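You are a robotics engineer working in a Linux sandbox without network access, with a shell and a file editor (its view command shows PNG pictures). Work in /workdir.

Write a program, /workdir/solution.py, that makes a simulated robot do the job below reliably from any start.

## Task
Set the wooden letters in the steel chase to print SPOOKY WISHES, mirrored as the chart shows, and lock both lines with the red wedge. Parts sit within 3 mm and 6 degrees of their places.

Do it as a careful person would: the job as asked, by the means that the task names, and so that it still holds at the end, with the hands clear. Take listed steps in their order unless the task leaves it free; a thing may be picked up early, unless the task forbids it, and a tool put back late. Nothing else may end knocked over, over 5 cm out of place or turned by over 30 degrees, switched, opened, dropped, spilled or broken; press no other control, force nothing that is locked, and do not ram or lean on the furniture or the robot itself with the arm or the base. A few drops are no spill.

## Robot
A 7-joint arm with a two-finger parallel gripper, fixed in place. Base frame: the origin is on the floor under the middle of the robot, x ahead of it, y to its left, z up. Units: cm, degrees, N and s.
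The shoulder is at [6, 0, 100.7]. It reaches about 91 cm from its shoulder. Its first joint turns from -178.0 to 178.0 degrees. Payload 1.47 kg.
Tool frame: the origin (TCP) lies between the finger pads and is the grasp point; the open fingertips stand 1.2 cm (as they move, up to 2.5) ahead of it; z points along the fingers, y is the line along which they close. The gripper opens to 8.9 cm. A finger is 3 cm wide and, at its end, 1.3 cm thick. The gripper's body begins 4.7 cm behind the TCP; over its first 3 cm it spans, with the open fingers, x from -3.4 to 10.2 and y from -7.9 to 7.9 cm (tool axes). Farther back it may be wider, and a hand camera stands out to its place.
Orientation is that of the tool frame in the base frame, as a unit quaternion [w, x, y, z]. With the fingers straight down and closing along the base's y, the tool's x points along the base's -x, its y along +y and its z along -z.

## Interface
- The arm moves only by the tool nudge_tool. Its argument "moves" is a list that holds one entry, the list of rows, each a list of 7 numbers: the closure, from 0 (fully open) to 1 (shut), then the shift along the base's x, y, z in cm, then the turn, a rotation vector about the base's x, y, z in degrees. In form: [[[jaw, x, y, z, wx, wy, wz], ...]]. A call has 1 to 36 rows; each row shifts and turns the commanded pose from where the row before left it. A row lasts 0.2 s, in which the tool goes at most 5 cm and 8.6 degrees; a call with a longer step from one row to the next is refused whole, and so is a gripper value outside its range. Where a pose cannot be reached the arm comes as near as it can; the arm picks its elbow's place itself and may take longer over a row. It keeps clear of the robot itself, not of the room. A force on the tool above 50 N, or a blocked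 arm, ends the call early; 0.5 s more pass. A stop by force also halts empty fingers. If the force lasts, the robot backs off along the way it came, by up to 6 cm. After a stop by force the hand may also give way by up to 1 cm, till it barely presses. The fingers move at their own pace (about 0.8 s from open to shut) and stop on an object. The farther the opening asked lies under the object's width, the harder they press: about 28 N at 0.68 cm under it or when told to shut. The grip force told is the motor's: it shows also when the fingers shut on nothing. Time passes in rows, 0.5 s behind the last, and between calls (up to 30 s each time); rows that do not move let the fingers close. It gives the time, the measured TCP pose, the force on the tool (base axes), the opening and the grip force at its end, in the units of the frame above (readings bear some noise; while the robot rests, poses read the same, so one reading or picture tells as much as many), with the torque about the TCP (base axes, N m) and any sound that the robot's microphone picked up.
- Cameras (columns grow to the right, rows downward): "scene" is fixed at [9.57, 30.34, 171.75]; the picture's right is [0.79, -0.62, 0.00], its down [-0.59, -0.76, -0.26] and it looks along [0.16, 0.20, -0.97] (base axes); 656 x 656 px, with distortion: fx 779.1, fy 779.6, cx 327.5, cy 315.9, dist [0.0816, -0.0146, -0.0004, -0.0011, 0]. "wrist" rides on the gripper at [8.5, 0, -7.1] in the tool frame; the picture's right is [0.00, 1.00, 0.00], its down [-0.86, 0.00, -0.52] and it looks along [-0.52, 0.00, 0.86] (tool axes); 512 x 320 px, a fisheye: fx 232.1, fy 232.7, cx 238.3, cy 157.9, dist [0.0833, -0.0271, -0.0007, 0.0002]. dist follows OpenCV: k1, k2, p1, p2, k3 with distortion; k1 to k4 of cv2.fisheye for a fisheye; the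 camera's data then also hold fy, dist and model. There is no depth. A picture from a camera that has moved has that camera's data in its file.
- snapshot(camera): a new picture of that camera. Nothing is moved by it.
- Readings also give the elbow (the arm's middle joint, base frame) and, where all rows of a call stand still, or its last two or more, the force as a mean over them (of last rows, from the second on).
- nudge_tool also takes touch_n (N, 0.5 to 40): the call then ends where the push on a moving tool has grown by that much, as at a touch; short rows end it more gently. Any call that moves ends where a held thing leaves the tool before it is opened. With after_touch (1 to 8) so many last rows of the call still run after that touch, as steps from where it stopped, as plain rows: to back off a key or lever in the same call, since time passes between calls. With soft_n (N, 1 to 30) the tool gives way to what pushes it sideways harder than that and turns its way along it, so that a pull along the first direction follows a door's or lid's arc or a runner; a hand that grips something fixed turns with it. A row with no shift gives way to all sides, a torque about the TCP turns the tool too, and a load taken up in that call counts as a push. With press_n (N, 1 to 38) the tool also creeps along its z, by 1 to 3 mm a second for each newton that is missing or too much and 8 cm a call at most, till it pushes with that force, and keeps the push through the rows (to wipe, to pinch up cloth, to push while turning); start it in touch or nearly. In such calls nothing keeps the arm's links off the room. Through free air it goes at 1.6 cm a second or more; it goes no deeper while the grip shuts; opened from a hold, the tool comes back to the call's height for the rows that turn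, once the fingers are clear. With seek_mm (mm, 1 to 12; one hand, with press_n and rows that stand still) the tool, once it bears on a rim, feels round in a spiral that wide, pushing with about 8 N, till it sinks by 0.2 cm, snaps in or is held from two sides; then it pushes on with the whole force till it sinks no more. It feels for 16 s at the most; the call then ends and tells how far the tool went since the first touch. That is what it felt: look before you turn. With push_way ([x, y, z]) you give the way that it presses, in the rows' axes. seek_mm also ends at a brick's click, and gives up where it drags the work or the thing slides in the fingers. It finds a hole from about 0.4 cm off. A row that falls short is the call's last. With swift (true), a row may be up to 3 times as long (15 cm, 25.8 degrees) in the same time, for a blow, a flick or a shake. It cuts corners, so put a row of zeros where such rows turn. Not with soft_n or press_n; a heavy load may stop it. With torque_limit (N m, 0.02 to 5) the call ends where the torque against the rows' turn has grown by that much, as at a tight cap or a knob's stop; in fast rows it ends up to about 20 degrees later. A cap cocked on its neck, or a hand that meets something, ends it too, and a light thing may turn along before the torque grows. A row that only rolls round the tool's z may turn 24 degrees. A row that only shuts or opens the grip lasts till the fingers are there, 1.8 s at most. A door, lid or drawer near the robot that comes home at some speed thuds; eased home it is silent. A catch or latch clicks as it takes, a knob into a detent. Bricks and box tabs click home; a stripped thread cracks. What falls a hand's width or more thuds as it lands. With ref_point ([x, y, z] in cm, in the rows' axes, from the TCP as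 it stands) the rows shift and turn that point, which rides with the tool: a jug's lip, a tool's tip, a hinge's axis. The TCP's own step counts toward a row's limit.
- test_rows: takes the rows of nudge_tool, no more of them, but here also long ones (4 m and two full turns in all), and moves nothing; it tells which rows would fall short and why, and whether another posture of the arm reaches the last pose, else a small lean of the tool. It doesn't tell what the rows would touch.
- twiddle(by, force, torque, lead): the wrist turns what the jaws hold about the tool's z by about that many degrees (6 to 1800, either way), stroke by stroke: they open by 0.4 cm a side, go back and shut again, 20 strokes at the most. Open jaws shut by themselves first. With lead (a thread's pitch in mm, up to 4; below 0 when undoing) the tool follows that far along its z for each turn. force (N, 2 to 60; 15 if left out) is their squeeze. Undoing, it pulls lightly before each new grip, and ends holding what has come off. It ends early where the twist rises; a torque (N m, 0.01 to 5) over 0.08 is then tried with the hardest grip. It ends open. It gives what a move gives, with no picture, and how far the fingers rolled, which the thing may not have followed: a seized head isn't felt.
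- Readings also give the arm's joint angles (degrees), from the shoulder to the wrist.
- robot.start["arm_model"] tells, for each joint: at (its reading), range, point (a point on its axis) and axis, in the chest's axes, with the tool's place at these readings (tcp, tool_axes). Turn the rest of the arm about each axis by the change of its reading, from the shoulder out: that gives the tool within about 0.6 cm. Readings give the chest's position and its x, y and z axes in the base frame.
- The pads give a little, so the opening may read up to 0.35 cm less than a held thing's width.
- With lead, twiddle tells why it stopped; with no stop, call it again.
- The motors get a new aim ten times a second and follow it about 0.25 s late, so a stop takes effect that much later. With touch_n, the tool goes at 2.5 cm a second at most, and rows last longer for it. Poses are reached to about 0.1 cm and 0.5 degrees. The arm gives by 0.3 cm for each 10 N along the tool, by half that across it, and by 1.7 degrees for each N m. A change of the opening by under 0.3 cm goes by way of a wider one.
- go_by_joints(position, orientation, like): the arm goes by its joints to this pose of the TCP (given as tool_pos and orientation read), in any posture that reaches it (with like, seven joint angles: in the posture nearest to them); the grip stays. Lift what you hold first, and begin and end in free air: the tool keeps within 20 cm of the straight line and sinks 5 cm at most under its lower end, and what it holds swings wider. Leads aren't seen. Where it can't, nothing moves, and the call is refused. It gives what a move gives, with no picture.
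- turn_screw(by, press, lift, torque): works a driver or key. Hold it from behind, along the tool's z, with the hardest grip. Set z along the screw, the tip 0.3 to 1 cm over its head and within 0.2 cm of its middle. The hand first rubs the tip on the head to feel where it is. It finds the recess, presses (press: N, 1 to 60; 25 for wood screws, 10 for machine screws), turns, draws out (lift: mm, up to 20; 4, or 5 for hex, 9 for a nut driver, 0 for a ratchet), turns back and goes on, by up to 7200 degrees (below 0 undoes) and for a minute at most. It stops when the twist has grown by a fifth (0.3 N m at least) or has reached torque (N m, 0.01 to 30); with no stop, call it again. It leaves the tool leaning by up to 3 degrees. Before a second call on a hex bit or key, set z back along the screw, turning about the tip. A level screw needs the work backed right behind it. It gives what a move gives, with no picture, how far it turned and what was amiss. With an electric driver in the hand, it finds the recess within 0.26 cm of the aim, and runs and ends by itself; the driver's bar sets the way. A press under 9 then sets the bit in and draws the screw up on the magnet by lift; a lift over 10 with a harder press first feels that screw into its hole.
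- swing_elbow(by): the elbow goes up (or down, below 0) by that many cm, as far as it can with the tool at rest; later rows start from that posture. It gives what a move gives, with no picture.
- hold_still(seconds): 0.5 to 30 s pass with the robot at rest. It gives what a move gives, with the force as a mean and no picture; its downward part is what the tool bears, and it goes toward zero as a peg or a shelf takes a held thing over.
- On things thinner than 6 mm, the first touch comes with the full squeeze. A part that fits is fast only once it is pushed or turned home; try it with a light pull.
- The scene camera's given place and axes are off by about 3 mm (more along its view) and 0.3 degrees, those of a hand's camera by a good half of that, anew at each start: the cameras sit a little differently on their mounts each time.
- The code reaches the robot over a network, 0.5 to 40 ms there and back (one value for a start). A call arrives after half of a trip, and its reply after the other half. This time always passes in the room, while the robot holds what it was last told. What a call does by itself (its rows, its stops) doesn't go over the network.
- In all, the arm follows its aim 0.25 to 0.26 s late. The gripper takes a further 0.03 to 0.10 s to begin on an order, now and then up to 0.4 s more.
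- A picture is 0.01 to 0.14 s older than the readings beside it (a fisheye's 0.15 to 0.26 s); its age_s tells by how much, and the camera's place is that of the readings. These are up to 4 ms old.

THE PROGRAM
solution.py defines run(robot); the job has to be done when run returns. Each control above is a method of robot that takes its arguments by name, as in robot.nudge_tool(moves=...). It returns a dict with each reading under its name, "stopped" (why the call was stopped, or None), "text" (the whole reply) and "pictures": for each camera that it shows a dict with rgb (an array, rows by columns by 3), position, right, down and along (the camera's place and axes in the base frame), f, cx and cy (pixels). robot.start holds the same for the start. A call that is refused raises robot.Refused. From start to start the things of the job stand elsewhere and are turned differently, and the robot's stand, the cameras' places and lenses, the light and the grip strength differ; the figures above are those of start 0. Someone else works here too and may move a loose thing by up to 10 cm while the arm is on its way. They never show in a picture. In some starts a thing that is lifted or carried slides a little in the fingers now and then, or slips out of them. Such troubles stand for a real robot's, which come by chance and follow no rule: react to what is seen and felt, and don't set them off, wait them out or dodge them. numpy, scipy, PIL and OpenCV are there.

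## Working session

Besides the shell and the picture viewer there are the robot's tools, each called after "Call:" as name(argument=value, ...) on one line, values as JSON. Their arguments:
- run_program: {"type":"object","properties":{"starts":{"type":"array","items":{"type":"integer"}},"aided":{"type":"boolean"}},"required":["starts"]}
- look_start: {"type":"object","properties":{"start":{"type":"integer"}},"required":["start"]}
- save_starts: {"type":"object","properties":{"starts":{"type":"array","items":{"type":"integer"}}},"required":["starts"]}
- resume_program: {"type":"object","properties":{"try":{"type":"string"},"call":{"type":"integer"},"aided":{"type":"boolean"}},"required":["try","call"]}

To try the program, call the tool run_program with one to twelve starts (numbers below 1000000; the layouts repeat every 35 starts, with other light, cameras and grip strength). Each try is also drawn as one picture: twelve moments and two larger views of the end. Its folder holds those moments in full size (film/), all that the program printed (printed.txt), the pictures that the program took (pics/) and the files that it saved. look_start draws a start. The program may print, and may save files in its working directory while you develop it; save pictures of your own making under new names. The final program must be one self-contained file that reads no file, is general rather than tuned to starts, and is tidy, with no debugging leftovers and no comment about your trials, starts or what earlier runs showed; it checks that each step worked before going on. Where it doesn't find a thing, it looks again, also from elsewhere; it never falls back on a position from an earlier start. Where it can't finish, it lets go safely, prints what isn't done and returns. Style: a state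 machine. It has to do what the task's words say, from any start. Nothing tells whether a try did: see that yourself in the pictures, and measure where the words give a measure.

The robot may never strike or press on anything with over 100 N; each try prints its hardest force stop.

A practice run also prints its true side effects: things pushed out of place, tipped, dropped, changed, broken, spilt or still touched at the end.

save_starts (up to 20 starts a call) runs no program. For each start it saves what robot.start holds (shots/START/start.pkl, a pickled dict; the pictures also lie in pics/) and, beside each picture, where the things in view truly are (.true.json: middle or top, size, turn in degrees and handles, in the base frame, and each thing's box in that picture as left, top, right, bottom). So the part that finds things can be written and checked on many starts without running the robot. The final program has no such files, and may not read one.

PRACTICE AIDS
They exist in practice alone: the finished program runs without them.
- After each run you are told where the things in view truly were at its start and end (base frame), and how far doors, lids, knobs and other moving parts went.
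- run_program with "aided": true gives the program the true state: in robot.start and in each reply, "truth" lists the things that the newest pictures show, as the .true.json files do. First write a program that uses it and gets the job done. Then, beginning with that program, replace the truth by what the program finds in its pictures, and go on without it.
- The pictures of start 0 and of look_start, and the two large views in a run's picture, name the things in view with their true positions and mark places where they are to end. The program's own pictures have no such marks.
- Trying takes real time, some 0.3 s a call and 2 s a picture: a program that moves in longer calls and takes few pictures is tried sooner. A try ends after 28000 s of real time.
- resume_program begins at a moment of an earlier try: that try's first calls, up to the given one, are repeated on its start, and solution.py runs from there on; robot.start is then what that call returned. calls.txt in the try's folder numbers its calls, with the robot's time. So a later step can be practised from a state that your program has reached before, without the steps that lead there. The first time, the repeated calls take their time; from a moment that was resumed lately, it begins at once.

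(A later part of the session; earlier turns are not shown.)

```bash
cd /workdir && sed -n 1,520p solution.py
```

```text
"""Sets the wooden letters in the chase to print SPOOKY WISHES and locks both lines with the red wedge.

The hand camera finds the chase, the chart and the wedge's holder, and reads the letters. Each part is confirmed
from close by, gripped, lowered into its line by feel, slid home and checked in a new picture. A part that has been
moved, has slipped or does not stand in its place is looked for again, stood upright if need be, and set anew.
Job, at the end of the file, is the state machine. Poses are 4 x 4 matrices; units are cm, degrees and N.
"""
import functools
import heapq
import itertools
from collections import Counter
from dataclasses import dataclass

import cv2
import numpy as np
from scipy import ndimage, optimize
from scipy.spatial import ConvexHull
from scipy.spatial.transform import Rotation

# ---------------------------------------------------------------- geometry

X, Y, Z = np.eye(3)


def pose(p=(0, 0, 0), rotation=None):
    T = np.eye(4)
    T[:3, 3] = p
    if rotation is not None:
        T[:3, :3] = rotation
    return T


def spin(vector):
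    """The turn by a rotation vector in degrees, as a pose."""
    return pose(rotation=Rotation.from_rotvec(np.radians(vector)).as_matrix())


def level(p, yaw):
    return pose(p) @ spin(Z * yaw)


def turning(start, end):
    """The shortest turn that takes one direction to another, as a pose."""
    return pose(rotation=Rotation.align_vectors([end], [start])[0].as_matrix())


def raised(T, by):
    return pose(Z * by) @ T


def inv(T):
    return pose(-T[:3, :3].T @ T[:3, 3], T[:3, :3].T)


def carry(T, points):
    return np.asarray(points, float) @ T[:3, :3].T + T[:3, 3]


def turn_of(T):
    return Rotation.from_matrix(T[:3, :3]).as_rotvec(degrees=True)


def yaw_of(T):
    """The heading of a pose whose y axis is about level."""
    return np.degrees(np.arctan2(-T[0, 1], T[1, 1]))


def wrap(angle, period=360.0):
    return (angle + period / 2) % period - period / 2


def tilt_of(T):
    return np.degrees(np.arccos(np.clip(T[2, 2], -1, 1)))


def apart(A, B):
    """The distance and the angle between two poses."""
    return np.linalg.norm(A[:3, 3] - B[:3, 3]), np.linalg.norm(turn_of(inv(A) @ B))


def unit(v):
    return v / (np.linalg.norm(v, axis=-1, keepdims=True) + 1e-12)


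def nearest_axis(direction):
    index = abs(direction).argmax()
    return np.eye(3)[index] * np.sign(direction[index])


def grid(xs, ys, z, step):
    """Level points that fill a rectangle, as rows by columns by 3."""
    axes = [(lo + hi) / 2 + step * (np.arange(n) - (n - 1) / 2)
            for lo, hi in (xs, ys) for n in [int((hi - lo) / step) + 1]]
    x, y = np.meshgrid(*axes)
    return np.stack([x, y, np.full_like(x, z)], -1)


def patch(xs, ys, z, step):
    return grid(xs, ys, z, step).reshape(-1, 3)


def read(image, pixels):
    """An image's values at these pixels; 0 outside it."""
    return ndimage.map_coordinates(image, [pixels[..., 1], pixels[..., 0]], output=np.float32, order=1)


class Solid:
    """A convex body of one material."""

    def __init__(self, corners, material):
        hull = ConvexHull(corners)
        self.corners = hull.points[hull.vertices]
        self.planes = np.unique(hull.equations.round(6), axis=0)
        self.material = material

    def material_at(self, points):
        return self.material

    def entry(self, origin, rays):
        """How far each ray runs before it enters the body (inf: it misses)."""
        speed = rays @ self.planes[:, :3].T
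        gap = self.planes[:, :3] @ origin + self.planes[:, 3]
        t = -gap / np.where(abs(speed) < 1e-9, 1e-9, speed)
        inward = speed <= -1e-9
        near = np.where(inward, t, -np.inf).max(-1)
        far = np.where(inward, np.inf, t).min(-1)
        return np.where((near < far) & (far > 0), near, np.inf)

    def surface(self, step):
        """Points about a step apart all over the body."""
        points = []
        for triangle in self.corners[ConvexHull(self.corners).simplices]:
            count = int(np.linalg.norm(triangle - np.roll(triangle, 1, 0), axis=1).max() / step * 1.5) + 1
            points += [np.array([i, j, count - i - j]) @ triangle / count
                       for i in range(count + 1) for j in range(count + 1 - i)]
        cells = np.unique(np.floor(np.array(points) / step), axis=0, return_index=True)[1]
        return np.r_[self.corners, np.array(points)[cells]]

    def outline(self, eye, step):
        """Points on the silhouette seen from eye, and the outward direction at each."""
        middle = self.corners.mean(0)
        sight = unit(self.corners - eye)
        ahead = unit(sight.mean(0))
        side = unit(np.cross(ahead, np.eye(3)[abs(ahead).argmin()]))
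        flat = sight @ np.c_[side, np.cross(ahead, side)] / np.maximum(sight @ ahead, 0.02)[:, None]
        ring = self.corners[cv2.convexHull(flat.astype(np.float32), returnPoints=False).ravel()]
        points, outward = [np.zeros((0, 3))], [np.zeros((0, 3))]
        for a, b in zip(ring, np.roll(ring, -1, 0)):
            count = int(np.linalg.norm(b - a) / step)
            if count:
                normal = unit(np.cross(b - a, a - eye))
                points.append(a + (b - a) * (np.arange(count)[:, None] + 0.5) / count)
                outward.append(np.tile(normal * np.sign(normal @ (a - middle)), (count, 1)))
        return np.concatenate(points), np.concatenate(outward)


def box(xs, ys, zs, material, bevel=0.0):
    corners = np.array(list(itertools.product(xs, ys, zs)), float)
    if bevel:
        inward = bevel * np.sign(corners.mean(0) - corners)
        corners = np.concatenate([corners + inward * (1 - axis) for axis in np.eye(3)])
    return Solid(corners, material)


def placed(T, solids):
    return [(T, solid) for solid in solids]


def cast(scene, eye, targets):
    """The material and distance of the first solid on the way from eye through each target."""
    rays = unit(targets - eye)
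    depth = np.full(len(rays), np.inf)
    material = np.full(len(rays), "", dtype="U8")
    for T, solid in scene:
        own_eye, own_rays = carry(inv(T), eye), rays @ T[:3, :3]
        t = solid.entry(own_eye, own_rays)
        first = t < depth
        material[first], depth[first] = solid.material_at(own_eye + own_rays[first] * t[first, None]), t[first]
    return material, depth


class Obstacles:
    """Placed solids on the bench, made ready for many questions of distance."""

    def __init__(self, scene):
        corners = [carry(T, solid.corners) for T, solid in scene]
        self.low = np.reshape([points.min(0) for points in corners], (-1, 3))
        self.high = np.reshape([points.max(0) for points in corners], (-1, 3))
        self.planes = [solid.planes @ inv(T) for T, solid in scene]

    def distance(self, points, enough=1.5):
        """How far the points stay from the solids, up to enough; below 0 inside one."""
        near = ((self.low < points.max(0) + enough) & (self.high > points.min(0) - enough)).all(1)
        gaps = [(points @ self.planes[k][:, :3].T + self.planes[k][:, 3]).max(1).min() for k in np.flatnonzero(near)]
        return min([enough, *gaps])

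    def clearance(self, points, enough=1.5):
        """The same, with the bench as one more solid."""
        return min(self.distance(points, enough), points[:, 2].min() - BENCH_HEIGHT)


# ---------------------------------------------------------------- the things on the bench

BENCH_HEIGHT = 75.0

# The chase's frame: x towards the closed end, y towards the upper line, z up from the mat.
BACK = 19.0  # behind this line the desk's own things stand
LINES = ((2.35, "SPOOKY"), (-2.35, "WISHES"))
HALF_LENGTH, HALF_WIDTH, WALL, BAR = 6.99, 3.8, 1.3, 0.9
BED, RIM = 0.5, 1.65
HOLDER_FLOOR = 0.4
WEDGE_PLACE = pose([-6.17, 0, BED])

# A block's frame: at the middle of its foot, x across the letter, y towards its head.
WIDTHS = dict(S=1.8, P=1.96, O=2.12, K=2.27, Y=2.03, W=3.1, I=1.33, H=2.37, E=1.89)
BODY, SHOULDER, TYPE_HIGH = 2.8, 2.15, 2.3
WEDGE = "wedge"
EITHER_WAY = ("O", "I", "H", WEDGE)  # the same after half a turn

# The raised, mirrored letters as seen from above, in hundredths of a cm.
OUTLINES = {
    "S": "-68,98 -51,110 -26,117 2,118 33,115 55,103 69,81 75,51 71,17 55,-7 33,-22 8,-36 -2,-47 "
         "0,-58 9,-61 18,-56 22,-44 73,-44 73,-101 52,-111 27,-116 -1,-118 -31,-113 -56,-98 "
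         "-72,-74 -77,-44 -71,-11 -53,13 -28,29 -3,40 4,49 1,58 -9,60 -18,56 -22,46 -68,46",
    "P": "83,116 83,68 70,68 70,-66 84,-66 84,-116 -16,-116 -16,-66 2,-66 2,-23 -32,-22 -57,-13 "
         "-76,6 -84,31 -84,62 -75,92 -56,110 -27,116 / 2,68 2,19 -7,20 -16,28 -18,45 -16,60 -8,67",
    "O": "25,116 58,107 81,82 90,35 90,-35 81,-82 58,-107 25,-116 -25,-116 -58,-107 -81,-82 "
         "-90,-35 -90,35 -81,82 -58,107 -25,116 / 8,63 16,48 16,-48 8,-63 -8,-63 -16,-48 -16,48 "
         "-8,63",
    "K": "-96,116 -6,116 -6,68 -14,68 21,29 21,68 8,68 8,116 98,116 98,67 85,67 85,-67 97,-67 "
         "97,-118 7,-118 7,-67 18,-67 18,-32 8,-32 -34,-118 -99,-118 -99,-67 -82,-65 -43,24 -84,68 "
         "-96,68",
    "Y": "-87,117 -18,117 -18,68 -22,68 -7,21 8,68 1,68 1,117 86,117 86,69 77,69 32,-37 32,-62 "
         "43,-62 43,-117 -43,-117 -43,-62 -31,-62 -31,-37 -74,69 -87,69",
    "W": "-141,117 -65,117 -65,66 -69,66 -61,-6 -41,117 28,117 48,-6 59,66 50,66 50,117 140,117 "
         "140,66 128,66 93,-117 23,-117 -2,11 -26,-117 -96,-117 -131,66 -141,66",
    "I": "52,116 52,67 38,67 38,-67 52,-67 52,-116 -52,-116 -52,-67 -38,-67 -38,67 -52,67 -52,116",
    "H": "17,20 17,66 5,66 5,116 104,116 104,68 92,68 92,-68 104,-68 104,-116 5,-116 5,-69 17,-69 "
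         "17,-19 -17,-19 -17,-69 -5,-69 -5,-116 -104,-116 -104,-68 -92,-68 -92,68 -104,68 -104,116 "
         "-5,116 -5,66 -17,66 -17,20",
    "E": "-79,116 79,116 79,68 67,68 67,-63 79,-63 79,-117 -79,-117 -79,-21 -26,-21 -26,-63 3,-63 "
         "3,-13 -18,-13 -18,21 3,21 3,69 -26,69 -26,27 -79,27",
}
GLYPHS = {letter: [np.array([pair.split(",") for pair in ring.split()], float) / 100
                   for ring in rings.split("/")] for letter, rings in OUTLINES.items()}
CANVAS = grid((-2.4, 2.4), (-2.4, 2.4), TYPE_HIGH, 0.04)


@functools.cache
def glyph_image(letter):
    """A letter's ink on CANVAS."""
    fine = np.zeros((4 * len(CANVAS),) * 2, np.uint8)
    rings = [np.int32(np.rint((ring - CANVAS[0, 0, :2]) * 100 + 1.5)) for ring in GLYPHS[letter]]
    return cv2.resize(np.float32(cv2.fillPoly(fine, rings, 1)), CANVAS.shape[:2], interpolation=cv2.INTER_AREA)


class Block(Solid):
    """A wooden block with its letter on top."""

    def __init__(self, letter):
        half = WIDTHS[letter] / 2
        super().__init__(box((-half, half), (-BODY / 2, BODY / 2), (0, SHOULDER), "wood", 0.05).corners, "wood")
        self.letter = letter

    def material_at(self, points):
        inked = read(glyph_image(self.letter), (points - CANVAS[0, 0]) / 0.04) > 0.5
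        return np.where(inked & (points[:, 2] > SHOULDER - 0.02), "ink", "wood")


def chase_shape():
    long, wide = HALF_LENGTH + WALL, HALF_WIDTH + WALL
    walls = [((-long, long), (side * HALF_WIDTH, side * wide)) for side in (-1, 1)]
    walls += [((side * HALF_LENGTH, side * long), (-wide, wide)) for side in (-1, 1)]
    walls.append(((-5.17, long), (-BAR, BAR)))
    bed = box((-long + 0.3, long - 0.3), (-wide + 0.3, wide - 0.3), (0, BED), "bed")
    return [bed] + [box(xs, ys, (0, RIM), "steel", 0.09) for xs, ys in walls]


def wedge_shape():
    """The wedge's frame: at the middle of its foot, x across it, y along it."""
    rings = ((0.31, 3.42, 0.0), (0.79, 3.7, 0.8), (0.79, 3.7, 2.2))
    body = [(i * x, j * y, z) for x, y, z in rings for i in (-1, 1) for j in (-1, 1)]
    return [Solid(body, "red"), box((-0.6, 0.6), (-1.8, 1.8), (2.2, 4.0), "red", 0.08)]


SHAPES = {WEDGE: wedge_shape(), **{letter: [Block(letter)] for letter in WIDTHS}}
CHASE = chase_shape()
HOLDER = [box(xs, ys, (0, 1.7), "wood") for side in (-1, 1)
          for xs, ys in (((side * 0.95, side * 1.95), (-4.95, 4.95)), ((-1.95, 1.95), (side * 3.95, side * 4.95)))]
HOLDER.append(box((-1.5, 1.5), (-4.5, 4.5), (0, HOLDER_FLOOR), "wood"))

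ON_CHART = ("card", "slate")
CHART_FACE = pose([0, -3.65, 0]) @ spin(X * 69)
CHART = [
    Solid([(x, y, z) for x in (-13, 13) for y, z in ((-3.65, 0), (2.6, 16.3), (3, 16.3), (4.5, 0))], "card"),
    Solid(carry(CHART_FACE, list(itertools.product((-10.68, 10.68), (1.4, 14.44), (0, 0.03)))), "slate"),
]


# ---------------------------------------------------------------- the hand (tool frame)

WIDEST, PAD, FINGER = 8.9, 1.5, 1.3
MOUNT = pose([8.48, 0, -7.05]) @ spin(Y * -31.1) @ spin(Z * 90)  # the hand camera's nominal place


def down(p, yaw, pitch=0.0):
    """A tool pose with the fingers down; a positive pitch raises the camera."""
    return level(p, yaw) @ spin(Y * 180) @ spin(Y * pitch)


def finger_tip(opening):
    """How far the tips stand ahead of the tool's origin: the fingers swing on links."""
    return np.sqrt(5.5 ** 2 - (opening / 2 - 0.92) ** 2) - 3.05


def mirrored(half_width, profile, material):
    """A left and a right body with this profile in y and z."""
    return [Solid([(x, side * y, z) for x in (-half_width, half_width) for y, z in profile], material)
            for side in (-1, 1)]


def pad_shape(opening):
    """The fingers' pads as the hand camera sees them."""
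    inner, tip = opening / 2, finger_tip(opening) - 0.05
    profile = ((0, 0.06), (0.2, 0), (0.74, 0), (0, 3.7), (0.92, 3.7))
    return mirrored(PAD - 0.05, [(inner + y, tip - back) for y, back in profile], "finger")


def plate_shape(opening):
    """The plates that the pads are screwed to."""
    inner, tip = opening / 2, finger_tip(opening)
    return mirrored(1.15, list(itertools.product((inner + 0.3, inner + 1.6), (tip - 4, tip - 1.25))), "link")


def link_shape(opening):
    """What carries the fingers, as far as the hand camera sees it."""
    inner, tip = opening / 2, finger_tip(opening)
    moving = ((inner - 0.3, tip - 3.3), (inner + 2.0, tip - 3.3), (inner + 3.7, tip - 5.6), (inner - 0.3, -5))
    outer = ((5.2, -9.0), (8.4, -7.4), (8.4, -6.0), (7.6, -4.4), (6.5, -4.4))
    body = box((-2.6, 2.6), (-5.3, 5.3), (-9, -4.4), "link")
    return [body] + mirrored(1.8, moving, "link") + mirrored(1.0, outer, "link")


@functools.cache
def hand_shape(opening):
    return pad_shape(opening) + plate_shape(opening) + link_shape(opening)


@functools.cache
def wrist_points():
    """Points on the gripper's body, the camera with its bracket, and the wrist."""
    barrel = [(5 * np.cos(a), 5 * np.sin(a), z) for a in np.radians(range(0, 360, 30)) for z in (-12, -30)]
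    solids = [box((-3.5, 3.5), (-5.3, 5.3), (-12, -6), "link"), box((-5.4, -3), (-3, 3), (-12.5, -7.5), "link"),
              box((6.8, 10.2), (-1.5, 1.5), (-9.2, -5.3), "link"), box((3, 8), (-1, 1), (-12, -7.5), "link")]
    return np.concatenate([solid.surface(1.2) for solid in solids] + [Solid(barrel, "link").surface(2.0)])


@functools.cache
def hand_points(tenths):
    """Points on the fingers and on the rest of the hand, at an opening in tenths of a cm."""
    opening = tenths / 10
    inner, tip = opening / 2, finger_tip(opening)
    bulk = mirrored(PAD, list(itertools.product((inner, inner + FINGER), (tip - 3.3, tip))), "finger")
    fingers = np.concatenate([solid.surface(0.3) for solid in bulk + plate_shape(opening)])
    links = np.concatenate([solid.surface(1.0) for solid in link_shape(opening)])
    return fingers[fingers[:, 2] > tip - 3], np.r_[links, wrist_points()]


def hand_at(T, opening):
    return [carry(T, points) for points in hand_points(round(opening * 10))]


# ---------------------------------------------------------------- pictures

MAT_HUE = (0.105, 0.285)  # the purple mat's log(R/G) and log(B/G) under white light

# For the edge between an inner and an outer material: a mix of R, G, B that rises outwards.
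CONTRAST = {
    ("steel", "bed"): (0.3, 0.5, 0.2),
    ("steel", ""): (1.0, -0.3, 0.0),
    ("steel", "wood"): (1.0, 0.0, -1.0),
    ("slate", "card"): (0.3, 0.5, 0.2),
    ("ink", "wood"): (0.7, 0.3, 0.0),
    **{("wood", outer): (-1.0, 0.0, 1.0) for outer in ("", "bed", "steel")},
    **{("red", outer): (-1.0, 1.0, 0.0) for outer in ("", "bed", "steel", "wood")},
    **{("finger", outer): (0.3, 0.5, 0.2) for outer in ("", "bed")},
}


def ramp(x, low, high):
    return np.clip((x - low) / (high - low), 0, 1)


def camera_of(picture):
    axes = np.column_stack([picture["right"], picture["down"], picture["along"]])
    return pose(picture["position"], Rotation.from_matrix(axes).as_matrix())


class View:
    """A picture, white-balanced on the mat, with its camera and the hand that shows in it."""

    def __init__(self, picture, camera, tool=None, opening=WIDEST):
        self.lens = {key: picture[key] for key in ("f", "fy", "cx", "cy", "dist", "model")}
        self.camera, self.tool, self.opening = camera, tool, opening
        self.hand = [] if tool is None else placed(tool, hand_shape(round(opening, 2)))
        rgb = np.asarray(picture["rgb"], np.float32)
        smooth = cv2.GaussianBlur(rgb, (0, 0), 0.7) + 6
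        a, b = np.log(smooth[..., 0] / smooth[..., 1]), np.log(smooth[..., 2] / smooth[..., 1])
        grey = smooth.mean(2)
        purple = (a + b > 0.24) & (b > 0.1) & (a < 0.45) & (grey > 0.35 * np.percentile(grey, 90))
        cast_a = cast_b = 0.0
        brightness = np.percentile(grey, 75)
        if purple.mean() > 0.01:
            cast_a, cast_b = np.median(a[purple]) - MAT_HUE[0], np.median(b[purple]) - MAT_HUE[1]
            brightness = np.median(grey[purple])
        a, b, grey = a - cast_a, b - cast_b, grey / brightness
        self.rgb = rgb * np.float32(np.exp([-cast_a, 0, -cast_b]) * 150 / brightness)
        red = ramp(a, 0.4, 0.7)
        mat = ramp(a + b, 0.18, 0.3) * ramp(b, 0.1, 0.2) * (1 - red)
        warm = ramp(a - b + 0.08 * np.minimum(grey, 1), 0.23, 0.36) * ramp(-b, 0.04, 0.12)
        wood = warm * ramp(grey, 0.15, 0.3) * (1 - red)
        steel = ramp(b - a, 0.1, 0.18) * ramp(-a, 0.0, 0.06) * ramp(grey, 0.15, 0.25)
        plain = (1 - red) * (1 - mat) * (1 - wood)
        self.colours = dict(red=red, mat=mat, wood=wood, steel=steel, ink=plain * ramp(grey, 0.8, 0.6),
                            pale=plain * (1 - steel) * ramp(grey, 0.6, 0.9))
        border = ndimage.binary_opening(rgb.max(2) < 4, iterations=2)
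        self.lit = ndimage.binary_erosion(~border, iterations=3)

    @property
    def eye(self):
        return self.camera[:3, 3]

    def project(self, points):
        x, y, z = np.moveaxis(carry(inv(self.camera), points), -1, 0)
        lens, k = self.lens, self.lens["dist"]
        if lens["model"] == "fisheye":
            radius = np.hypot(x, y) + 1e-9
            angle = np.arctan2(radius, z)
            scale = angle * np.polyval([*k[3::-1], 1], np.minimum(angle, 1.4) ** 2) / radius
        else:
            z = np.maximum(z, 1e-3)
            scale = np.polyval([k[1], k[0], 1], np.minimum((x * x + y * y) / z ** 2, 1)) / z
        return np.stack([lens["f"] * x * scale + lens["cx"], lens["fy"] * y * scale + lens["cy"]], -1)

    def sample(self, image, points):
        return read(image, self.project(points))

    def pixel_size(self, point):
        return np.linalg.norm(point - self.eye) / self.lens["f"]

    def cover(self, scene):
        """The pixels that these solids fill."""
        mask = np.zeros(self.lit.shape, np.uint8)
        for T, solid in scene:
            ring = cv2.convexHull(np.int32(16 * self.project(carry(T, solid.corners))))
            cv2.fillConvexPoly(mask, ring, 1, shift=4)
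        return mask > 0

    def clear(self, scene=()):
        """The pixels that neither the hand nor these solids hide."""
        return self.lit & ~ndimage.binary_dilation(self.cover(self.hand + list(scene)), iterations=2)


def search(views, marks, around, span, yaws, step, hidden=()):
    """Slides and turns coloured marks over the bench; gives the best pose and the share that agrees.

    marks holds groups of (colour, points in the thing's frame); each group counts the same.
    """
    reach = int(max(np.hypot(*points[:, :2].T).max() for _, points in marks) / step) + 1
    half = (int(span / step) + reach + 0.25) * step
    clear = [view.clear(hidden) for view in views]
    layers = {}
    for colour, points in marks:
        for z in set(points[:, 2].round(1)):
            plane = carry(around, grid((-half, half), (-half, half), z, step))
            pixels = [view.project(plane) for view in views]
            seen = sum(read(mask, at) for mask, at in zip(clear, pixels))
            found = sum(read(view.colours[colour] * mask, at) for view, mask, at in zip(views, clear, pixels))
            layers[colour, z] = (found + 0.05) / (seen + 0.2)
    size, best = len(plane) - 2 * reach, (-1.0, None)
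    for yaw in yaws:
        score = np.zeros((size, size), np.float32)
        for colour, points in marks:
            cells = np.rint(carry(spin(Z * yaw), points)[:, :2] / step).astype(int) + reach
            for (i, j), z in zip(cells, points[:, 2].round(1)):
                score += layers[colour, z][j:j + size, i:i + size] / (len(points) * len(marks))
        row, column = np.unravel_index(score.argmax(), score.shape)
        if score[row, column] > best[0]:
            place = step * (np.array([column, row]) - (size - 1) / 2)
            best = (float(score[row, column]), around @ level([*place, 0], yaw))
    return best[1], best[0]


def glyph_edges(letter, eye, step):
    """Points on the border of a raised letter as seen from eye, and the outward direction at each."""
    points, outward = [], []
    for index, ring in enumerate(GLYPHS[letter]):
        sense = np.sign(cv2.contourArea(np.float32(ring), oriented=True)) * (-1 if index else 1)
        for a, b in zip(ring, np.roll(ring, -1, 0)):
            count = int(np.linalg.norm(b - a) / step + 0.3)
            away = sense * np.cross([*(b - a), 0], Z)
            z = SHOULDER if away @ (eye - [*a, SHOULDER]) > 0 else TYPE_HIGH
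            normal = unit(np.cross([*(b - a), 0], [*a, z] - eye))
            for k in range(count):
                points.append([*(a + (b - a) * (k + 0.5) / count), z])
                outward.append(normal * np.sign(normal @ away))
    return np.array(points), np.array(outward)


def visible_edges(view, T, solids, letter, others):
    """The edges of a body that should show: points and outward directions in its frame, and colour mixes."""
    eye, own_eye = view.eye, carry(inv(T), view.eye)
    pixel = view.pixel_size(T[:3, 3])
    scene = placed(T, solids) + list(others) + view.hand
    edges = [(*solid.outline(own_eye, 3 * pixel), solid) for solid in solids]
    points, outward = (np.concatenate([edge[i] for edge in edges]) for i in (0, 1))
    inner = np.concatenate([[solid.material] * len(p) for p, _, solid in edges])
    P, N = carry(T, points), outward @ T[:3, :3].T
    material, depth = cast(scene, eye, np.concatenate([P - 0.02 * N, P + 0.03 * N, P + 2.5 * pixel * N]))
    (within, near, far), depth = material.reshape(3, -1), depth[:len(P)]
```

```bash
cd /workdir && sed -n 521,1010p solution.py
```

```text
    own_depth = np.concatenate([solid.entry(own_eye, unit(p - 0.02 * n - own_eye)) for p, n, solid in edges])
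    shows = (within == inner) & (near == far) & (depth > own_depth - 0.01)
    mixes = np.array([CONTRAST.get(pair, (0, 0, 0)) for pair in zip(inner, near)]).reshape(-1, 3) * shows[:, None]
    if letter in GLYPHS and own_eye[2] > TYPE_HIGH + 0.3 * np.linalg.norm(own_eye):
        p, n = glyph_edges(letter, own_eye, 2.5 * pixel)
        shows = cast(scene, eye, carry(T, p))[1] > np.linalg.norm(p - own_eye, axis=1) - 0.1
        points, outward = np.r_[points, p], np.r_[outward, n]
        mixes = np.r_[mixes, np.outer(shows, CONTRAST["ink", "wood"])]
    keep = mixes.any(1) & (view.sample(view.lit, carry(T, points)) > 0.99)
    return points[keep], outward[keep], mixes[keep]


def edge_offsets(view, P, N, mixes, reach):
    """How many pixels outwards each edge lies in the picture, whether it was found, and pixels to a cm."""
    at = view.project(P)
    along = unit(view.project(P + 0.01 * np.cross(N, unit(P - view.eye))) - at)
    across = along[:, ::-1] * [1, -1]
    scale = ((view.project(P + 0.01 * N) - at) * across).sum(1) / 0.01
    across *= np.sign(scale)[:, None]
    steps = np.arange(-reach - 1, reach + 1.01, 0.25)
    pixels = at[:, None, None] + steps[:, None, None] * across[:, None, None] \
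        + np.array([-0.8, 0, 0.8])[:, None] * along[:, None, None]
    profile = sum(read(view.rgb[..., c], pixels).mean(2) * mixes[:, c, None] for c in range(3))
    slope = 4 * ndimage.gaussian_filter1d(profile, 2.5, axis=1, order=1)
    peak = slope[:, 4:-4].argmax(1) + 4
    before, top, after = (slope[np.arange(len(P)), peak + k] for k in (-1, 0, 1))
    offset = steps[peak] + 0.25 * np.clip((before - after) / (2 * (before - 2 * top + after) - 1e-9), -1, 1)
    return offset, (top > 2.0) & (top >= before) & (top >= after), abs(scale)


def fit(views, T, solids, spread, others=(), letter=None, axes=None, reaches=(5, 3, 2, 2)):
    """Moves a body till its edges lie on those in the pictures; gives its pose and the share that do.

    spread is how far it may be off: three shifts (cm) and three turns (degrees), along and about
    the base's axes or the given ones.
    """
    frame = pose(T[:3, 3], None if axes is None else axes[:3, :3])
    own, total, spread = inv(frame) @ T, np.zeros(6), np.maximum(spread, 1e-4)
    share = 0.0
    for turn, reach in enumerate(reaches):
        if turn % 2 == 0:
            edges = [visible_edges(view, T, solids, letter, others) for view in views]
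        rows, offsets, count = [np.zeros((0, 6))], [np.zeros(0)], 0
        for view, (points, outward, mixes) in zip(views, edges):
            if len(points):
                P, N = carry(T, points), outward @ T[:3, :3].T
                offset, found, scale = edge_offsets(view, P, N, mixes, reach)
                lever = np.radians(np.cross(P - T[:3, 3], N))
                rows.append((np.c_[N @ frame[:3, :3], lever @ frame[:3, :3]] * scale[:, None])[found])
                offsets.append(offset[found])
                count += len(points)
        J, miss = np.concatenate(rows) * spread, np.concatenate(offsets)
        if len(miss) < 10:
            return T, 0.0
        change = np.zeros(6)
        for width in np.geomspace(reach / 2, 0.4, 6):
            weighted = J.T / (1 + ((miss - J @ change) / width) ** 2) / 0.7 ** 2
            change = np.linalg.solve(weighted @ J + np.eye(6), weighted @ miss - total / spread)
        total += change * spread
        T = frame @ pose(total[:3]) @ spin(total[3:]) @ own
        share = np.sum(abs(miss - J @ change) < 0.8) / count
    return T, share


# ---------------------------------------------------------------- finding things

def ring(x, y, z, step):
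    """Points round a level rectangle with these half sides."""
    inner = grid((-x, x), (-y, y), z, step)
    sides = [inner[0] * [1, 0, 1] + s * y * Y for s in (-1, 1)] + [inner[:, 0] * [0, 1, 1] + s * x * X for s in (-1, 1)]
    return np.concatenate(sides)


def on_chart(*patches):
    return carry(CHART_FACE, np.concatenate([patch(xs, ys, 0, 2.0) for xs, ys in patches]))


CHASE_MARKS = (
    ("steel", ring(7.6, 4.45, RIM, 1.2)),
    ("steel", patch((-4.5, 6.6), (0, 0), RIM, 1.0)),
    ("pale", np.concatenate([patch((-5.5, 5.5), (y, y), 1.0, 1.0) for y, _ in LINES])),
    ("pale", patch((-6.1, -6.1), (-0.5, 0.5), 1.0, 0.5)),
    ("mat", ring(9.8, 6.2, 0.5, 1.5)),
)
CHART_MARKS = (
    ("steel", on_chart(((-9, 9), (2.2, 2.2)), ((-6, 8), (7.8, 7.8)), ((9.8, 9.8), (2.2, 13.4)))),
    ("steel", on_chart(((-9, 9), (13.5, 13.5)), ((-9.9, -9.9), (2.2, 13.4)))),
    ("red", on_chart(((-8, -8), (3.8, 11.9)))),
    ("pale", on_chart(((-11.8, -11.8), (2.2, 13.4)), ((11.8, 11.8), (2.2, 13.4)), ((-10, 10), (0.7, 0.7)))),
)
HOLDER_MARKS = (
    *(("wood", patch((x, x), (-2.4, 2.4), 1.7, 0.6)) for x in (-1.45, 1.45)),
    *(("wood", patch((-0.8, 0.8), (y, y), 1.7, 0.4)) for y in (-4.5, 4.5)),
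    ("mat", ring(2.9, 5.8, 0.5, 1.0)),
)
ON_BENCH = (1, 1, 0, 0, 0, 5)


def find_mat(views):
    """The middle and heading of the mat within reach, or None."""
    plane = grid((-85, 95), (-90, 90), BENCH_HEIGHT, 1.0)
    purple = np.max([view.sample(view.colours["mat"] * view.lit, plane) for view in views], 0) > 0.6
    purple = ndimage.binary_closing(ndimage.binary_opening(purple), iterations=5)
    labels, count = ndimage.label(ndimage.binary_opening(purple, iterations=3))
    if not count:
        return None
    nearness = np.linalg.norm(plane - views[0].eye, axis=2) ** -3 * (np.hypot(*plane[..., :2].T).T < 85)
    points = plane[labels == 1 + ndimage.sum(nearness, labels, range(1, count + 1)).argmax()]
    middle, (length, width), heading = cv2.minAreaRect(np.float32(points[:, :2]))
    return level([*middle, BENCH_HEIGHT], heading + 90 * (length < width)) if len(points) > 200 else None


def find_chase(views, mat):
    T, score = search(views, CHASE_MARKS, mat, 40, range(0, 360, 5), 0.5)
    T, share = fit(views, T, CHASE, ON_BENCH, reaches=(7, 5, 3, 2))
    return T if score > 0.6 and share > 0.45 else None


def find_chart(views, chase):
    T, score = search(views, CHART_MARKS, chase @ pose(Y * 12), 22, range(-60, 61, 4), 0.5)
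    T, share = fit(views, T, CHART, ON_BENCH, reaches=(8, 5, 3, 2))
    return T if score > 0.5 and share > 0.45 else None


def find_holder(views, chase, hidden):
    T, score = search(views, HOLDER_MARKS, chase @ pose(X * 25), 24, range(0, 180, 6), 0.4, hidden)
    T, share = fit(views, T, HOLDER, ON_BENCH, reaches=(8, 5, 3, 2))
    return T if score > 0.5 and share > 0.4 else None


# ---------------------------------------------------------------- reading the letters

def on_face(letter, points, margin):
    return (abs(points[..., 0]) < WIDTHS[letter] / 2 + margin) & (abs(points[..., 1]) < BODY / 2 + margin)


@functools.cache
def stencils(size, step):
    """Every letter at every 15 degrees: names, where its face lies, and its normalised brightness."""
    names, masks, faces = list(itertools.product(GLYPHS, range(0, 360, 15))), [], []
    cells = patch(*[(-size * step / 2 + 0.01, size * step / 2 - 0.01)] * 2, 0, step)
    for letter, yaw in names:
        own = carry(spin(-Z * yaw), cells)
        masks.append(on_face(letter, own, 0.2))
        face = -read(cv2.GaussianBlur(glyph_image(letter), (0, 0), 3), (own - CANVAS[0, 0]) / 0.04)
        faces.append(unit((face - face[masks[-1]].mean()) * masks[-1]))
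    return names, np.float32(masks), np.float32(faces)


def match_letter(view, letter, T, margin=0.15):
    """Slides and turns a block till its letter lies on the picture; gives the pose and the correlation.

    So much of a margin round the block's face is compared too.
    """
    eye = carry(inv(T), view.eye) - Z * TYPE_HIGH
    slant = eye[:2] / eye[2] / 0.04

    def sweep(image, depths):
        return np.max([cv2.warpAffine(image, np.c_[np.eye(2), depth * slant], image.shape) for depth in depths], 0)

    ink = sweep(glyph_image(letter), np.linspace(0, TYPE_HIGH - SHOULDER, 3))
    body = sweep(np.float32(on_face(letter, CANVAS, 0)), np.linspace(TYPE_HIGH - SHOULDER, 1.2, 5))
    blur = 1.1 * view.pixel_size(carry(T, Z * TYPE_HIGH)) / 0.04
    ink, outside = (cv2.GaussianBlur(image, (0, 0), blur) for image in (ink, 1 - np.maximum(ink, body)))
    dy, dx = np.gradient(ink, 0.04)
    used = on_face(letter, CANVAS, margin) & (np.indices(ink.shape) % 2 == 0).all(0)
    swing = np.radians(CANVAS[..., 0] * dy - CANVAS[..., 1] * dx)
    layers = (ink, 1 - ink - outside, outside, ndimage.laplace(ink), dx, dy, swing)
    basis = np.column_stack([layer[used] for layer in layers])
    solver = np.linalg.pinv(basis)
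    for _ in range(7):
        weights = solver @ view.sample(view.rgb[..., 0], carry(T, CANVAS[used]))
        x, y, turn = np.clip(weights[4:] / max(weights[1] - weights[0], 10), [-0.2, -0.2, -6], [0.2, 0.2, 6])
        T = T @ level([x, y, 0], turn)
    R, G, B = (view.sample(view.rgb[..., c], carry(T, CANVAS[used])) for c in range(3))
    seen, flat = np.c_[R, R - B, R - G], basis[:, :4]
    weights = np.linalg.lstsq(flat, seen, rcond=None)[0]
    x, y = CANVAS[used, :2].T * (flat @ weights)[:, 0]
    shaded = np.c_[flat, x, y]
    unexplained = seen - shaded @ np.linalg.lstsq(shaded, seen, rcond=None)[0]
    agree = np.sqrt(max(0, 1 - unexplained.var(0).sum() / (seen.var(0).sum() + 1e-6)))
    black, wood = weights[:2] / max(weights[1, 0], 30)
    inked = black[0] < 0.75 and abs(black[1]) < 0.14 and abs(black[2]) < 0.08 and 0.16 < wood[1] < 0.6
    return T, float(agree * inked)


def stands(view, letter, T, others):
    """Whether a picture shows a block's edges where they would be in this pose."""
    return fit([view], T, SHAPES[letter], (0.1, 0.1, 0, 0, 0, 1), others, letter, reaches=(3, 2))[1] > 0.6


def read_block(view, T):
    """The letter that an upright block near this pose shows best, as score, letter and pose."""
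    tries = [(*match_letter(view, letter, T @ spin(Z * turn), 0), letter)
             for letter in GLYPHS for turn in range(0, 360, 90)]
    T, score, letter = max(tries, key=lambda found: found[1])
    return score, letter, T


def find_letters(view, clear, middle, span, size=25, step=0.16):
    """The blocks that stand upright round a point and at its height, each as score, letter and pose."""
    plane = middle + grid((-span, span), (-span, span), TYPE_HIGH, step)
    pixels = view.project(plane)
    bright = read(view.rgb[..., 0], pixels)
    wood = ndimage.uniform_filter(read(view.colours["wood"], pixels), 23)
    dark = ndimage.uniform_filter(bright, 11) < 0.97 * ndimage.uniform_filter(bright, 23)
    whole = ndimage.minimum_filter(read(clear, pixels), 15, mode="constant") > 0.9
    rows, columns = np.nonzero((wood > 0.04) & dark & whole)
    patches = np.lib.stride_tricks.sliding_window_view(np.pad(bright, size // 2), (size, size))
    patches = patches[rows, columns].reshape(-1, size * size) - 128
    names, masks, faces = stencils(size, step)
    spread = patches ** 2 @ masks.T - (patches @ masks.T) ** 2 / masks.sum(1)
    scores = patches @ faces.T / np.sqrt(spread + 40 * masks.sum(1))
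    places, best, blocks = plane[rows, columns] - Z * TYPE_HIGH, scores.max(1, initial=0), []
    while best.max(initial=0) > 0.55:
        near = np.linalg.norm(places - places[best.argmax()], axis=1) < 1.2
        best[near] = 0
        tries = [(*match_letter(view, names[k][0], level(places[near][scores[near, k].argmax()], names[k][1])),
                  names[k][0]) for k in np.argsort(-scores[near].max(0))[:10]]
        T, score, letter = max(tries, key=lambda found: found[1])
        if score > 0.78:
            best[on_face(letter, carry(inv(T), places), 0.4)] = 0
            blocks.append((score, letter, T))
    return blocks


# ---------------------------------------------------------------- parts in any position

@functools.cache
def points_of(name):
    return np.concatenate([solid.surface(0.4) for solid in SHAPES[name]])


def middle_of(name):
    return Z * points_of(name)[:, 2].max() / 2


def colour_of(name):
    return SHAPES[name][0].material


def lying(name, turn, point):
    """The pose of a part that is turned so and rests with its middle over this point."""
    T = turn @ pose(-middle_of(name))
    return pose(point - Z * carry(T, points_of(name))[:, 2].min()) @ T


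def stray_colour(view, colour, known):
    """Where a picture shows this colour and no known thing accounts for it."""
    owners = [(T, solid) for T, solid in known if solid.material in (colour, "card")]
    return view.colours[colour] * view.clear(owners)


def stray_spots(view, colour, known, step=0.25):
    """The places on the bench where something unknown of this colour lies."""
    span = min(32.0, 1.3 * (view.eye[2] - BENCH_HEIGHT))
    plane = view.eye * [1, 1, 0] + grid((-span, span), (-span, span), BENCH_HEIGHT + 1.4, step)
    stray = view.sample(stray_colour(view, colour, known), plane) > 0.5
    labels, count = ndimage.label(ndimage.binary_opening(ndimage.binary_closing(stray, iterations=4), iterations=2))
    blobs = [plane[labels == label + 1] for label in range(count)]
    return [blob.mean(0) for blob in sorted(blobs, key=len, reverse=True) if 1.5 < len(blob) * step ** 2 < 60]


def fills(view, name, T, others):
    """The share of a part's open outline in which a picture shows its colours."""
    points = carry(T, 0.8 * points_of(name) + 0.2 * middle_of(name))
    open_ = cast(others + view.hand, view.eye, points)[1] > np.linalg.norm(points - view.eye, axis=1)
    colours = view.colours[colour_of(name)] + view.colours["ink"] * (name != WEDGE)
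    return view.sample(colours, points[open_]).mean() if open_.any() else 1.0


def backdrop(view, point):
    """The dark areas of a picture that are too large for a part at this point, such as the floor."""
    size = int(1.8 / view.pixel_size(point)) * 2 + 1
    dark = cv2.medianBlur(np.uint8((view.rgb[..., 0] < 105) & (view.colours["mat"] < 0.5)), 7)
    return cv2.morphologyEx(dark, cv2.MORPH_OPEN, cv2.getStructuringElement(cv2.MORPH_ELLIPSE, (size, size)))


class Sight:
    """What some pictures show round one point, to be compared with a part in a given pose."""

    def __init__(self, views, name, point, known, margin=1.0):
        self.name, self.point, self.obstacles, self.samples = name, point, Obstacles(known), []
        self.size = np.linalg.norm(points_of(name) - middle_of(name), axis=1).max()
        colour, half = colour_of(name), self.size + margin
        for view in views:
            facing = pose(point) @ turning(Z, view.eye - point)
            targets = carry(facing, patch((-half, half), (-half, half), 0, half / 20))
            targets = targets[view.sample(view.lit, targets) > 0.9]
            material, behind = cast(known + view.hand, view.eye, targets)
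            images = (view.colours[colour], view.colours["ink"], view.rgb[..., 0], stray_colour(view, colour, known))
            near = np.where(material == "", 1 - view.sample(backdrop(view, point), targets), 1)
            own, ink, red, stray = (view.sample(image, targets) * near for image in images)
            dark = ramp(red, 65, 40) * own * (name != WEDGE)  # ink in the shade takes on the wood's hue
            own, ink = own - 0.7 * dark, ink * (name != WEDGE) + dark
            explained = np.select([material == colour, material == "ink", material == "", np.isin(material, ON_CHART)],
                                  [own, 1 - own, 1 - own - ink, 1], 1 - own)
            open_ = np.maximum(1 - explained, 0.4)
            self.samples.append((view.eye, targets, behind, own - explained, ink - explained, open_, stray))

    def centre(self):
        """The point where the things that nothing known accounts for line up in all the pictures."""
        points = np.concatenate([patch((-3, 3), (-3, 3), z, 0.4) for z in np.arange(0.6, 5, 0.4)])
        points += [*self.point[:2], BENCH_HEIGHT]
        support = -0.01 * points[:, 2]
        for eye, targets, _, own, ink, *_ in self.samples:
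            gain = np.maximum(own, ink)
            rays = (targets - eye)[gain > 0.2]
            off = (rays ** 2).sum(1) - (unit(points - eye) @ rays.T) ** 2
            support += np.log(1 + np.exp(-off / self.size ** 2 * 1.5) @ gain[gain > 0.2])
        return points[support.argmax()]

    def compare(self, T):
        """How much more of the pictures a part in this pose accounts for, and how much there is to account for."""
        gain, extent = 0.0, 5.0
        for eye, targets, behind, own, ink, open_, stray in self.samples:
            material, depth = cast(placed(T, SHAPES[self.name]), eye, targets)
            shows = depth < behind
            gain += np.where(material == "ink", ink, own)[shows].sum()
            extent += np.where(shows, open_, stray).sum()
        return gain, extent

    def likeness(self, T):
        return np.divide(*self.compare(T))

    def merit(self, T):
        """The gain, less for a part that floats or sinks into something."""
        gap = self.obstacles.clearance(carry(T, points_of(self.name)))
        return self.compare(T)[0] * (1 - 0.2 * max(0.0, abs(gap) - 0.1))

    def settle(self, T, steps, effort):
        """Shifts and turns a part, at first by these steps, to where it fits the pictures best."""
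        moves, frame = np.diag(steps)[np.flatnonzero(steps)], pose(carry(T, middle_of(self.name)))

        def moved(amounts):
            return frame @ pose(amounts @ moves[:, :3]) @ spin(amounts @ moves[:, 3:]) @ inv(frame) @ T

        simplex = np.eye(len(moves) + 1)[:, 1:]
        return moved(optimize.minimize(lambda amounts: -self.merit(moved(amounts)), simplex[0], method="Nelder-Mead",
                                       options=dict(initial_simplex=simplex, maxfev=effort, xatol=0.1, fatol=2)).x)


def laid_flat(name, T, obstacles):
    """The pose with the nearest face down, resting on whatever lies under the part."""
    up = T[:3, :3] @ nearest_axis(T[2, :3])
    turn = turning(up, Z) @ pose(rotation=T[:3, :3])
    T = lying(name, turn, np.r_[carry(T, middle_of(name))[:2], BENCH_HEIGHT])
    core = carry(T, middle_of(name)) + (carry(T, points_of(name)) - carry(T, middle_of(name))) * [0.7, 0.7, 1]
    height = next(z for z in np.arange(0, 30, 0.05) if obstacles.clearance(core + Z * z) > -0.03)
    return raised(T, height)


def find_loose(views, name, spot, known):
    """How a part lies near this spot, flat on a face or leaning; gives likeness and pose."""
    middle = Sight(views, name, spot, known, margin=3).centre()
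    sight = Sight(views, name, middle, known, margin=1.5)
    ups = [up for up in itertools.product((-1, 0, 1), repeat=3)
           if 0 < np.abs(up).sum() < 3 and (name not in EITHER_WAY or up[:2] >= (0, 0))]
    poses = [level(middle, yaw) @ turning(up, Z) @ pose(-middle_of(name)) for up in ups for yaw in range(0, 360, 20)]
    for count, steps, effort in ((20, (0.5, 0.5, 0.5, 0, 0, 0), 20), (8, (0.4, 0.4, 0.4, 15, 15, 15), 100),
                                 (4, (0.3, 0.3, 0.3, 10, 10, 10), 150)):
        poses = [sight.settle(T, steps, effort) for T in sorted(poses, key=sight.merit)[-count:]]
    best = max(poses, key=sight.merit) @ pose(middle_of(name))
    alike = [best @ pose(rotation=turn) @ pose(-middle_of(name)) for turn in Rotation.create_group("O").as_matrix()]
    poses += [sight.settle(T, (0.2, 0.2, 0.2, 5, 5, 5), 80) for T in sorted(alike, key=sight.merit)[-4:]]
    flats = [sight.settle(laid_flat(name, T, sight.obstacles), (0.3, 0.3, 0, 0, 0, 8), 50) for T in poses]
    leaning, flat = max(poses, key=sight.merit), max(flats, key=sight.merit)
    alone = sight.obstacles.distance(carry(leaning, points_of(name))) > 0.6
    if alone or sight.merit(flat) > 0.95 * sight.merit(leaning):
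        T = fit(views, flat, SHAPES[name], (0.3, 0.3, 0, 0, 0, 4), known, name, reaches=(3, 2))[0]
    else:
        T = fit(views, leaning, SHAPES[name], (0.2, 0.2, 0.2, 5, 5, 5), known, name, reaches=(3, 2))[0]
    return sight.likeness(T), T
# ---------------------------------------------------------------- the arm

ARM_ROOT = np.array([6.0, 0.0, 100.7])
WRIST_BACK, WRIST_REACH, KNUCKLE, ROLL_LIMIT = 24.7, 71.4, 12.5, 157.0
STIFFNESS = 20.0  # N per cm, sideways at a held part


class Trouble(Exception):
    """A step did not go as planned."""


def wrist_of(T):
    return carry(T, -Z * WRIST_BACK) - ARM_ROOT


def bearing_of(offset):
    return np.degrees(np.arctan2(offset[1], offset[0]))


def roll_of(T):
    """About where the last joint stands at a tool pose, with the elbow up."""
    forearm = (unit(wrist_of(T) * [1, 1, 0]) - 0.25 * Z) @ T[:3, :3]
    return -bearing_of(forearm)


def strain(T):
    """What a tool pose costs the arm: 0 with ease, infinite out of reach."""
    stretch, roll = np.linalg.norm(wrist_of(T)), abs(roll_of(T))
    if stretch > WRIST_REACH or roll > ROLL_LIMIT:
        return np.inf
    return 0.8 * ramp(stretch, WRIST_REACH - 2, WRIST_REACH) + 0.6 * ramp(roll, 125, ROLL_LIMIT)


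def outlook(bearing, pitch):
    """A tool pose high over the bench, with the camera outwards."""
    return level(ARM_ROOT, bearing) @ down([40, 0, 6], 180, pitch)


def swing_between(A, B):
    """The turn about the vertical from one tool pose to another, the way round that the last joint allows."""
    way = roll_of(A) - roll_of(B) + wrap(bearing_of(wrist_of(B)) - bearing_of(wrist_of(A)))
    return way + wrap(yaw_of(B) - yaw_of(A) - way)


def leg(A, B, step, turn_step=8.0):
    """Poses from A (left out) to B in a straight line."""
    swing = swing_between(A, B)
    lean, shift = turn_of(inv(A) @ spin(-Z * swing) @ B), B[:3, 3] - A[:3, 3]
    count = int(max(np.linalg.norm(shift) / step, (abs(swing) + np.linalg.norm(lean)) / turn_step)) + 1
    return [level(A[:3, 3] + share * shift, share * swing) @ pose(rotation=A[:3, :3]) @ spin(share * lean)
            for share in np.arange(1, count + 1) / count]


class Arm:
    """The robot, with the pose that it is told (aim) and the one that it reports (tool)."""

    def __init__(self, robot):
        self.robot = robot
        self.note(robot.start)
        self.take_over()
        self.jaw = max(0.0, 1 - self.opening / WIDEST)
        self.mount_errors = []

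    def note(self, reply):
        w, *vector = reply["orientation"]
        self.tool = pose(reply["tool_pos"], Rotation.from_quat([*vector, w]).as_matrix())
        self.opening, self.joints = reply["opening"], reply["joint angles"]
        self.side_load = np.multiply(reply["ft_force"], [1, 1, 0])

    def take_over(self):
        """Aims from where the tool is; doubt is how much of the next miss at rest goes into the aim."""
        self.aim, self.doubt = self.tool, 0.8

    def rows(self, poses):
        return [[self.jaw, *(B[:3, 3] - A[:3, 3]).tolist(), *turn_of(B @ inv(A)).tolist()]
                for A, B in zip([self.aim] + poses, poses)]

    def can_reach(self, stops):
        poses = [T for A, B in zip([self.aim] + stops, stops) for T in leg(A, B, 40, 60)]
        return "would fall short" not in self.robot.test_rows(moves=[self.rows(poses[:36])])

    def follow(self, poses, **guard):
        """Runs through the poses; tells whether the tool got to the last one."""
        for first in range(0, len(poses), 36):
            batch = poses[first:first + 36]
            reply = self.robot.nudge_tool(moves=[self.rows(batch)], **guard)
            self.note(reply)
            if reply["stopped"] or "out of reach" in reply["text"]:
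                self.take_over()
                return False
            self.aim = batch[-1]
        return True

    def move(self, *stops, step=4.0, rest=2):
        """Goes through free air, halting briefly at each stop."""
        poses = [T for A, B in zip((self.aim, *stops), stops) if max(apart(A, B)) > 0.01
                 for T in leg(A, B, step) + [B]]
        if not self.follow(poses + [stops[-1]] * rest):
            raise Trouble("the arm was stopped on its way")
        if rest:
            miss = inv(self.aim) @ self.tool
            self.aim = self.aim @ pose(self.doubt * miss[:3, 3]) @ spin(self.doubt * turn_of(miss))
            self.doubt = max(0.15, self.doubt / 2)

    def feel(self, goal, touch, step=0.2):
        """Goes slowly to the goal or till it touches; gives how far short it ends."""
        way = unit(goal[:3, 3] - self.aim[:3, 3])
        self.follow(leg(self.aim, goal, step), touch_n=touch)
        return (goal[:3, 3] - self.tool[:3, 3]) @ way

    def ease(self):
        """Gives way to what pushes the tool sideways."""
        for _ in range(3):
            if np.linalg.norm(self.side_load) > 1.8:
                self.follow([pose(self.side_load / STIFFNESS) @ self.aim] * 2)

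    def grip(self, opening):
```

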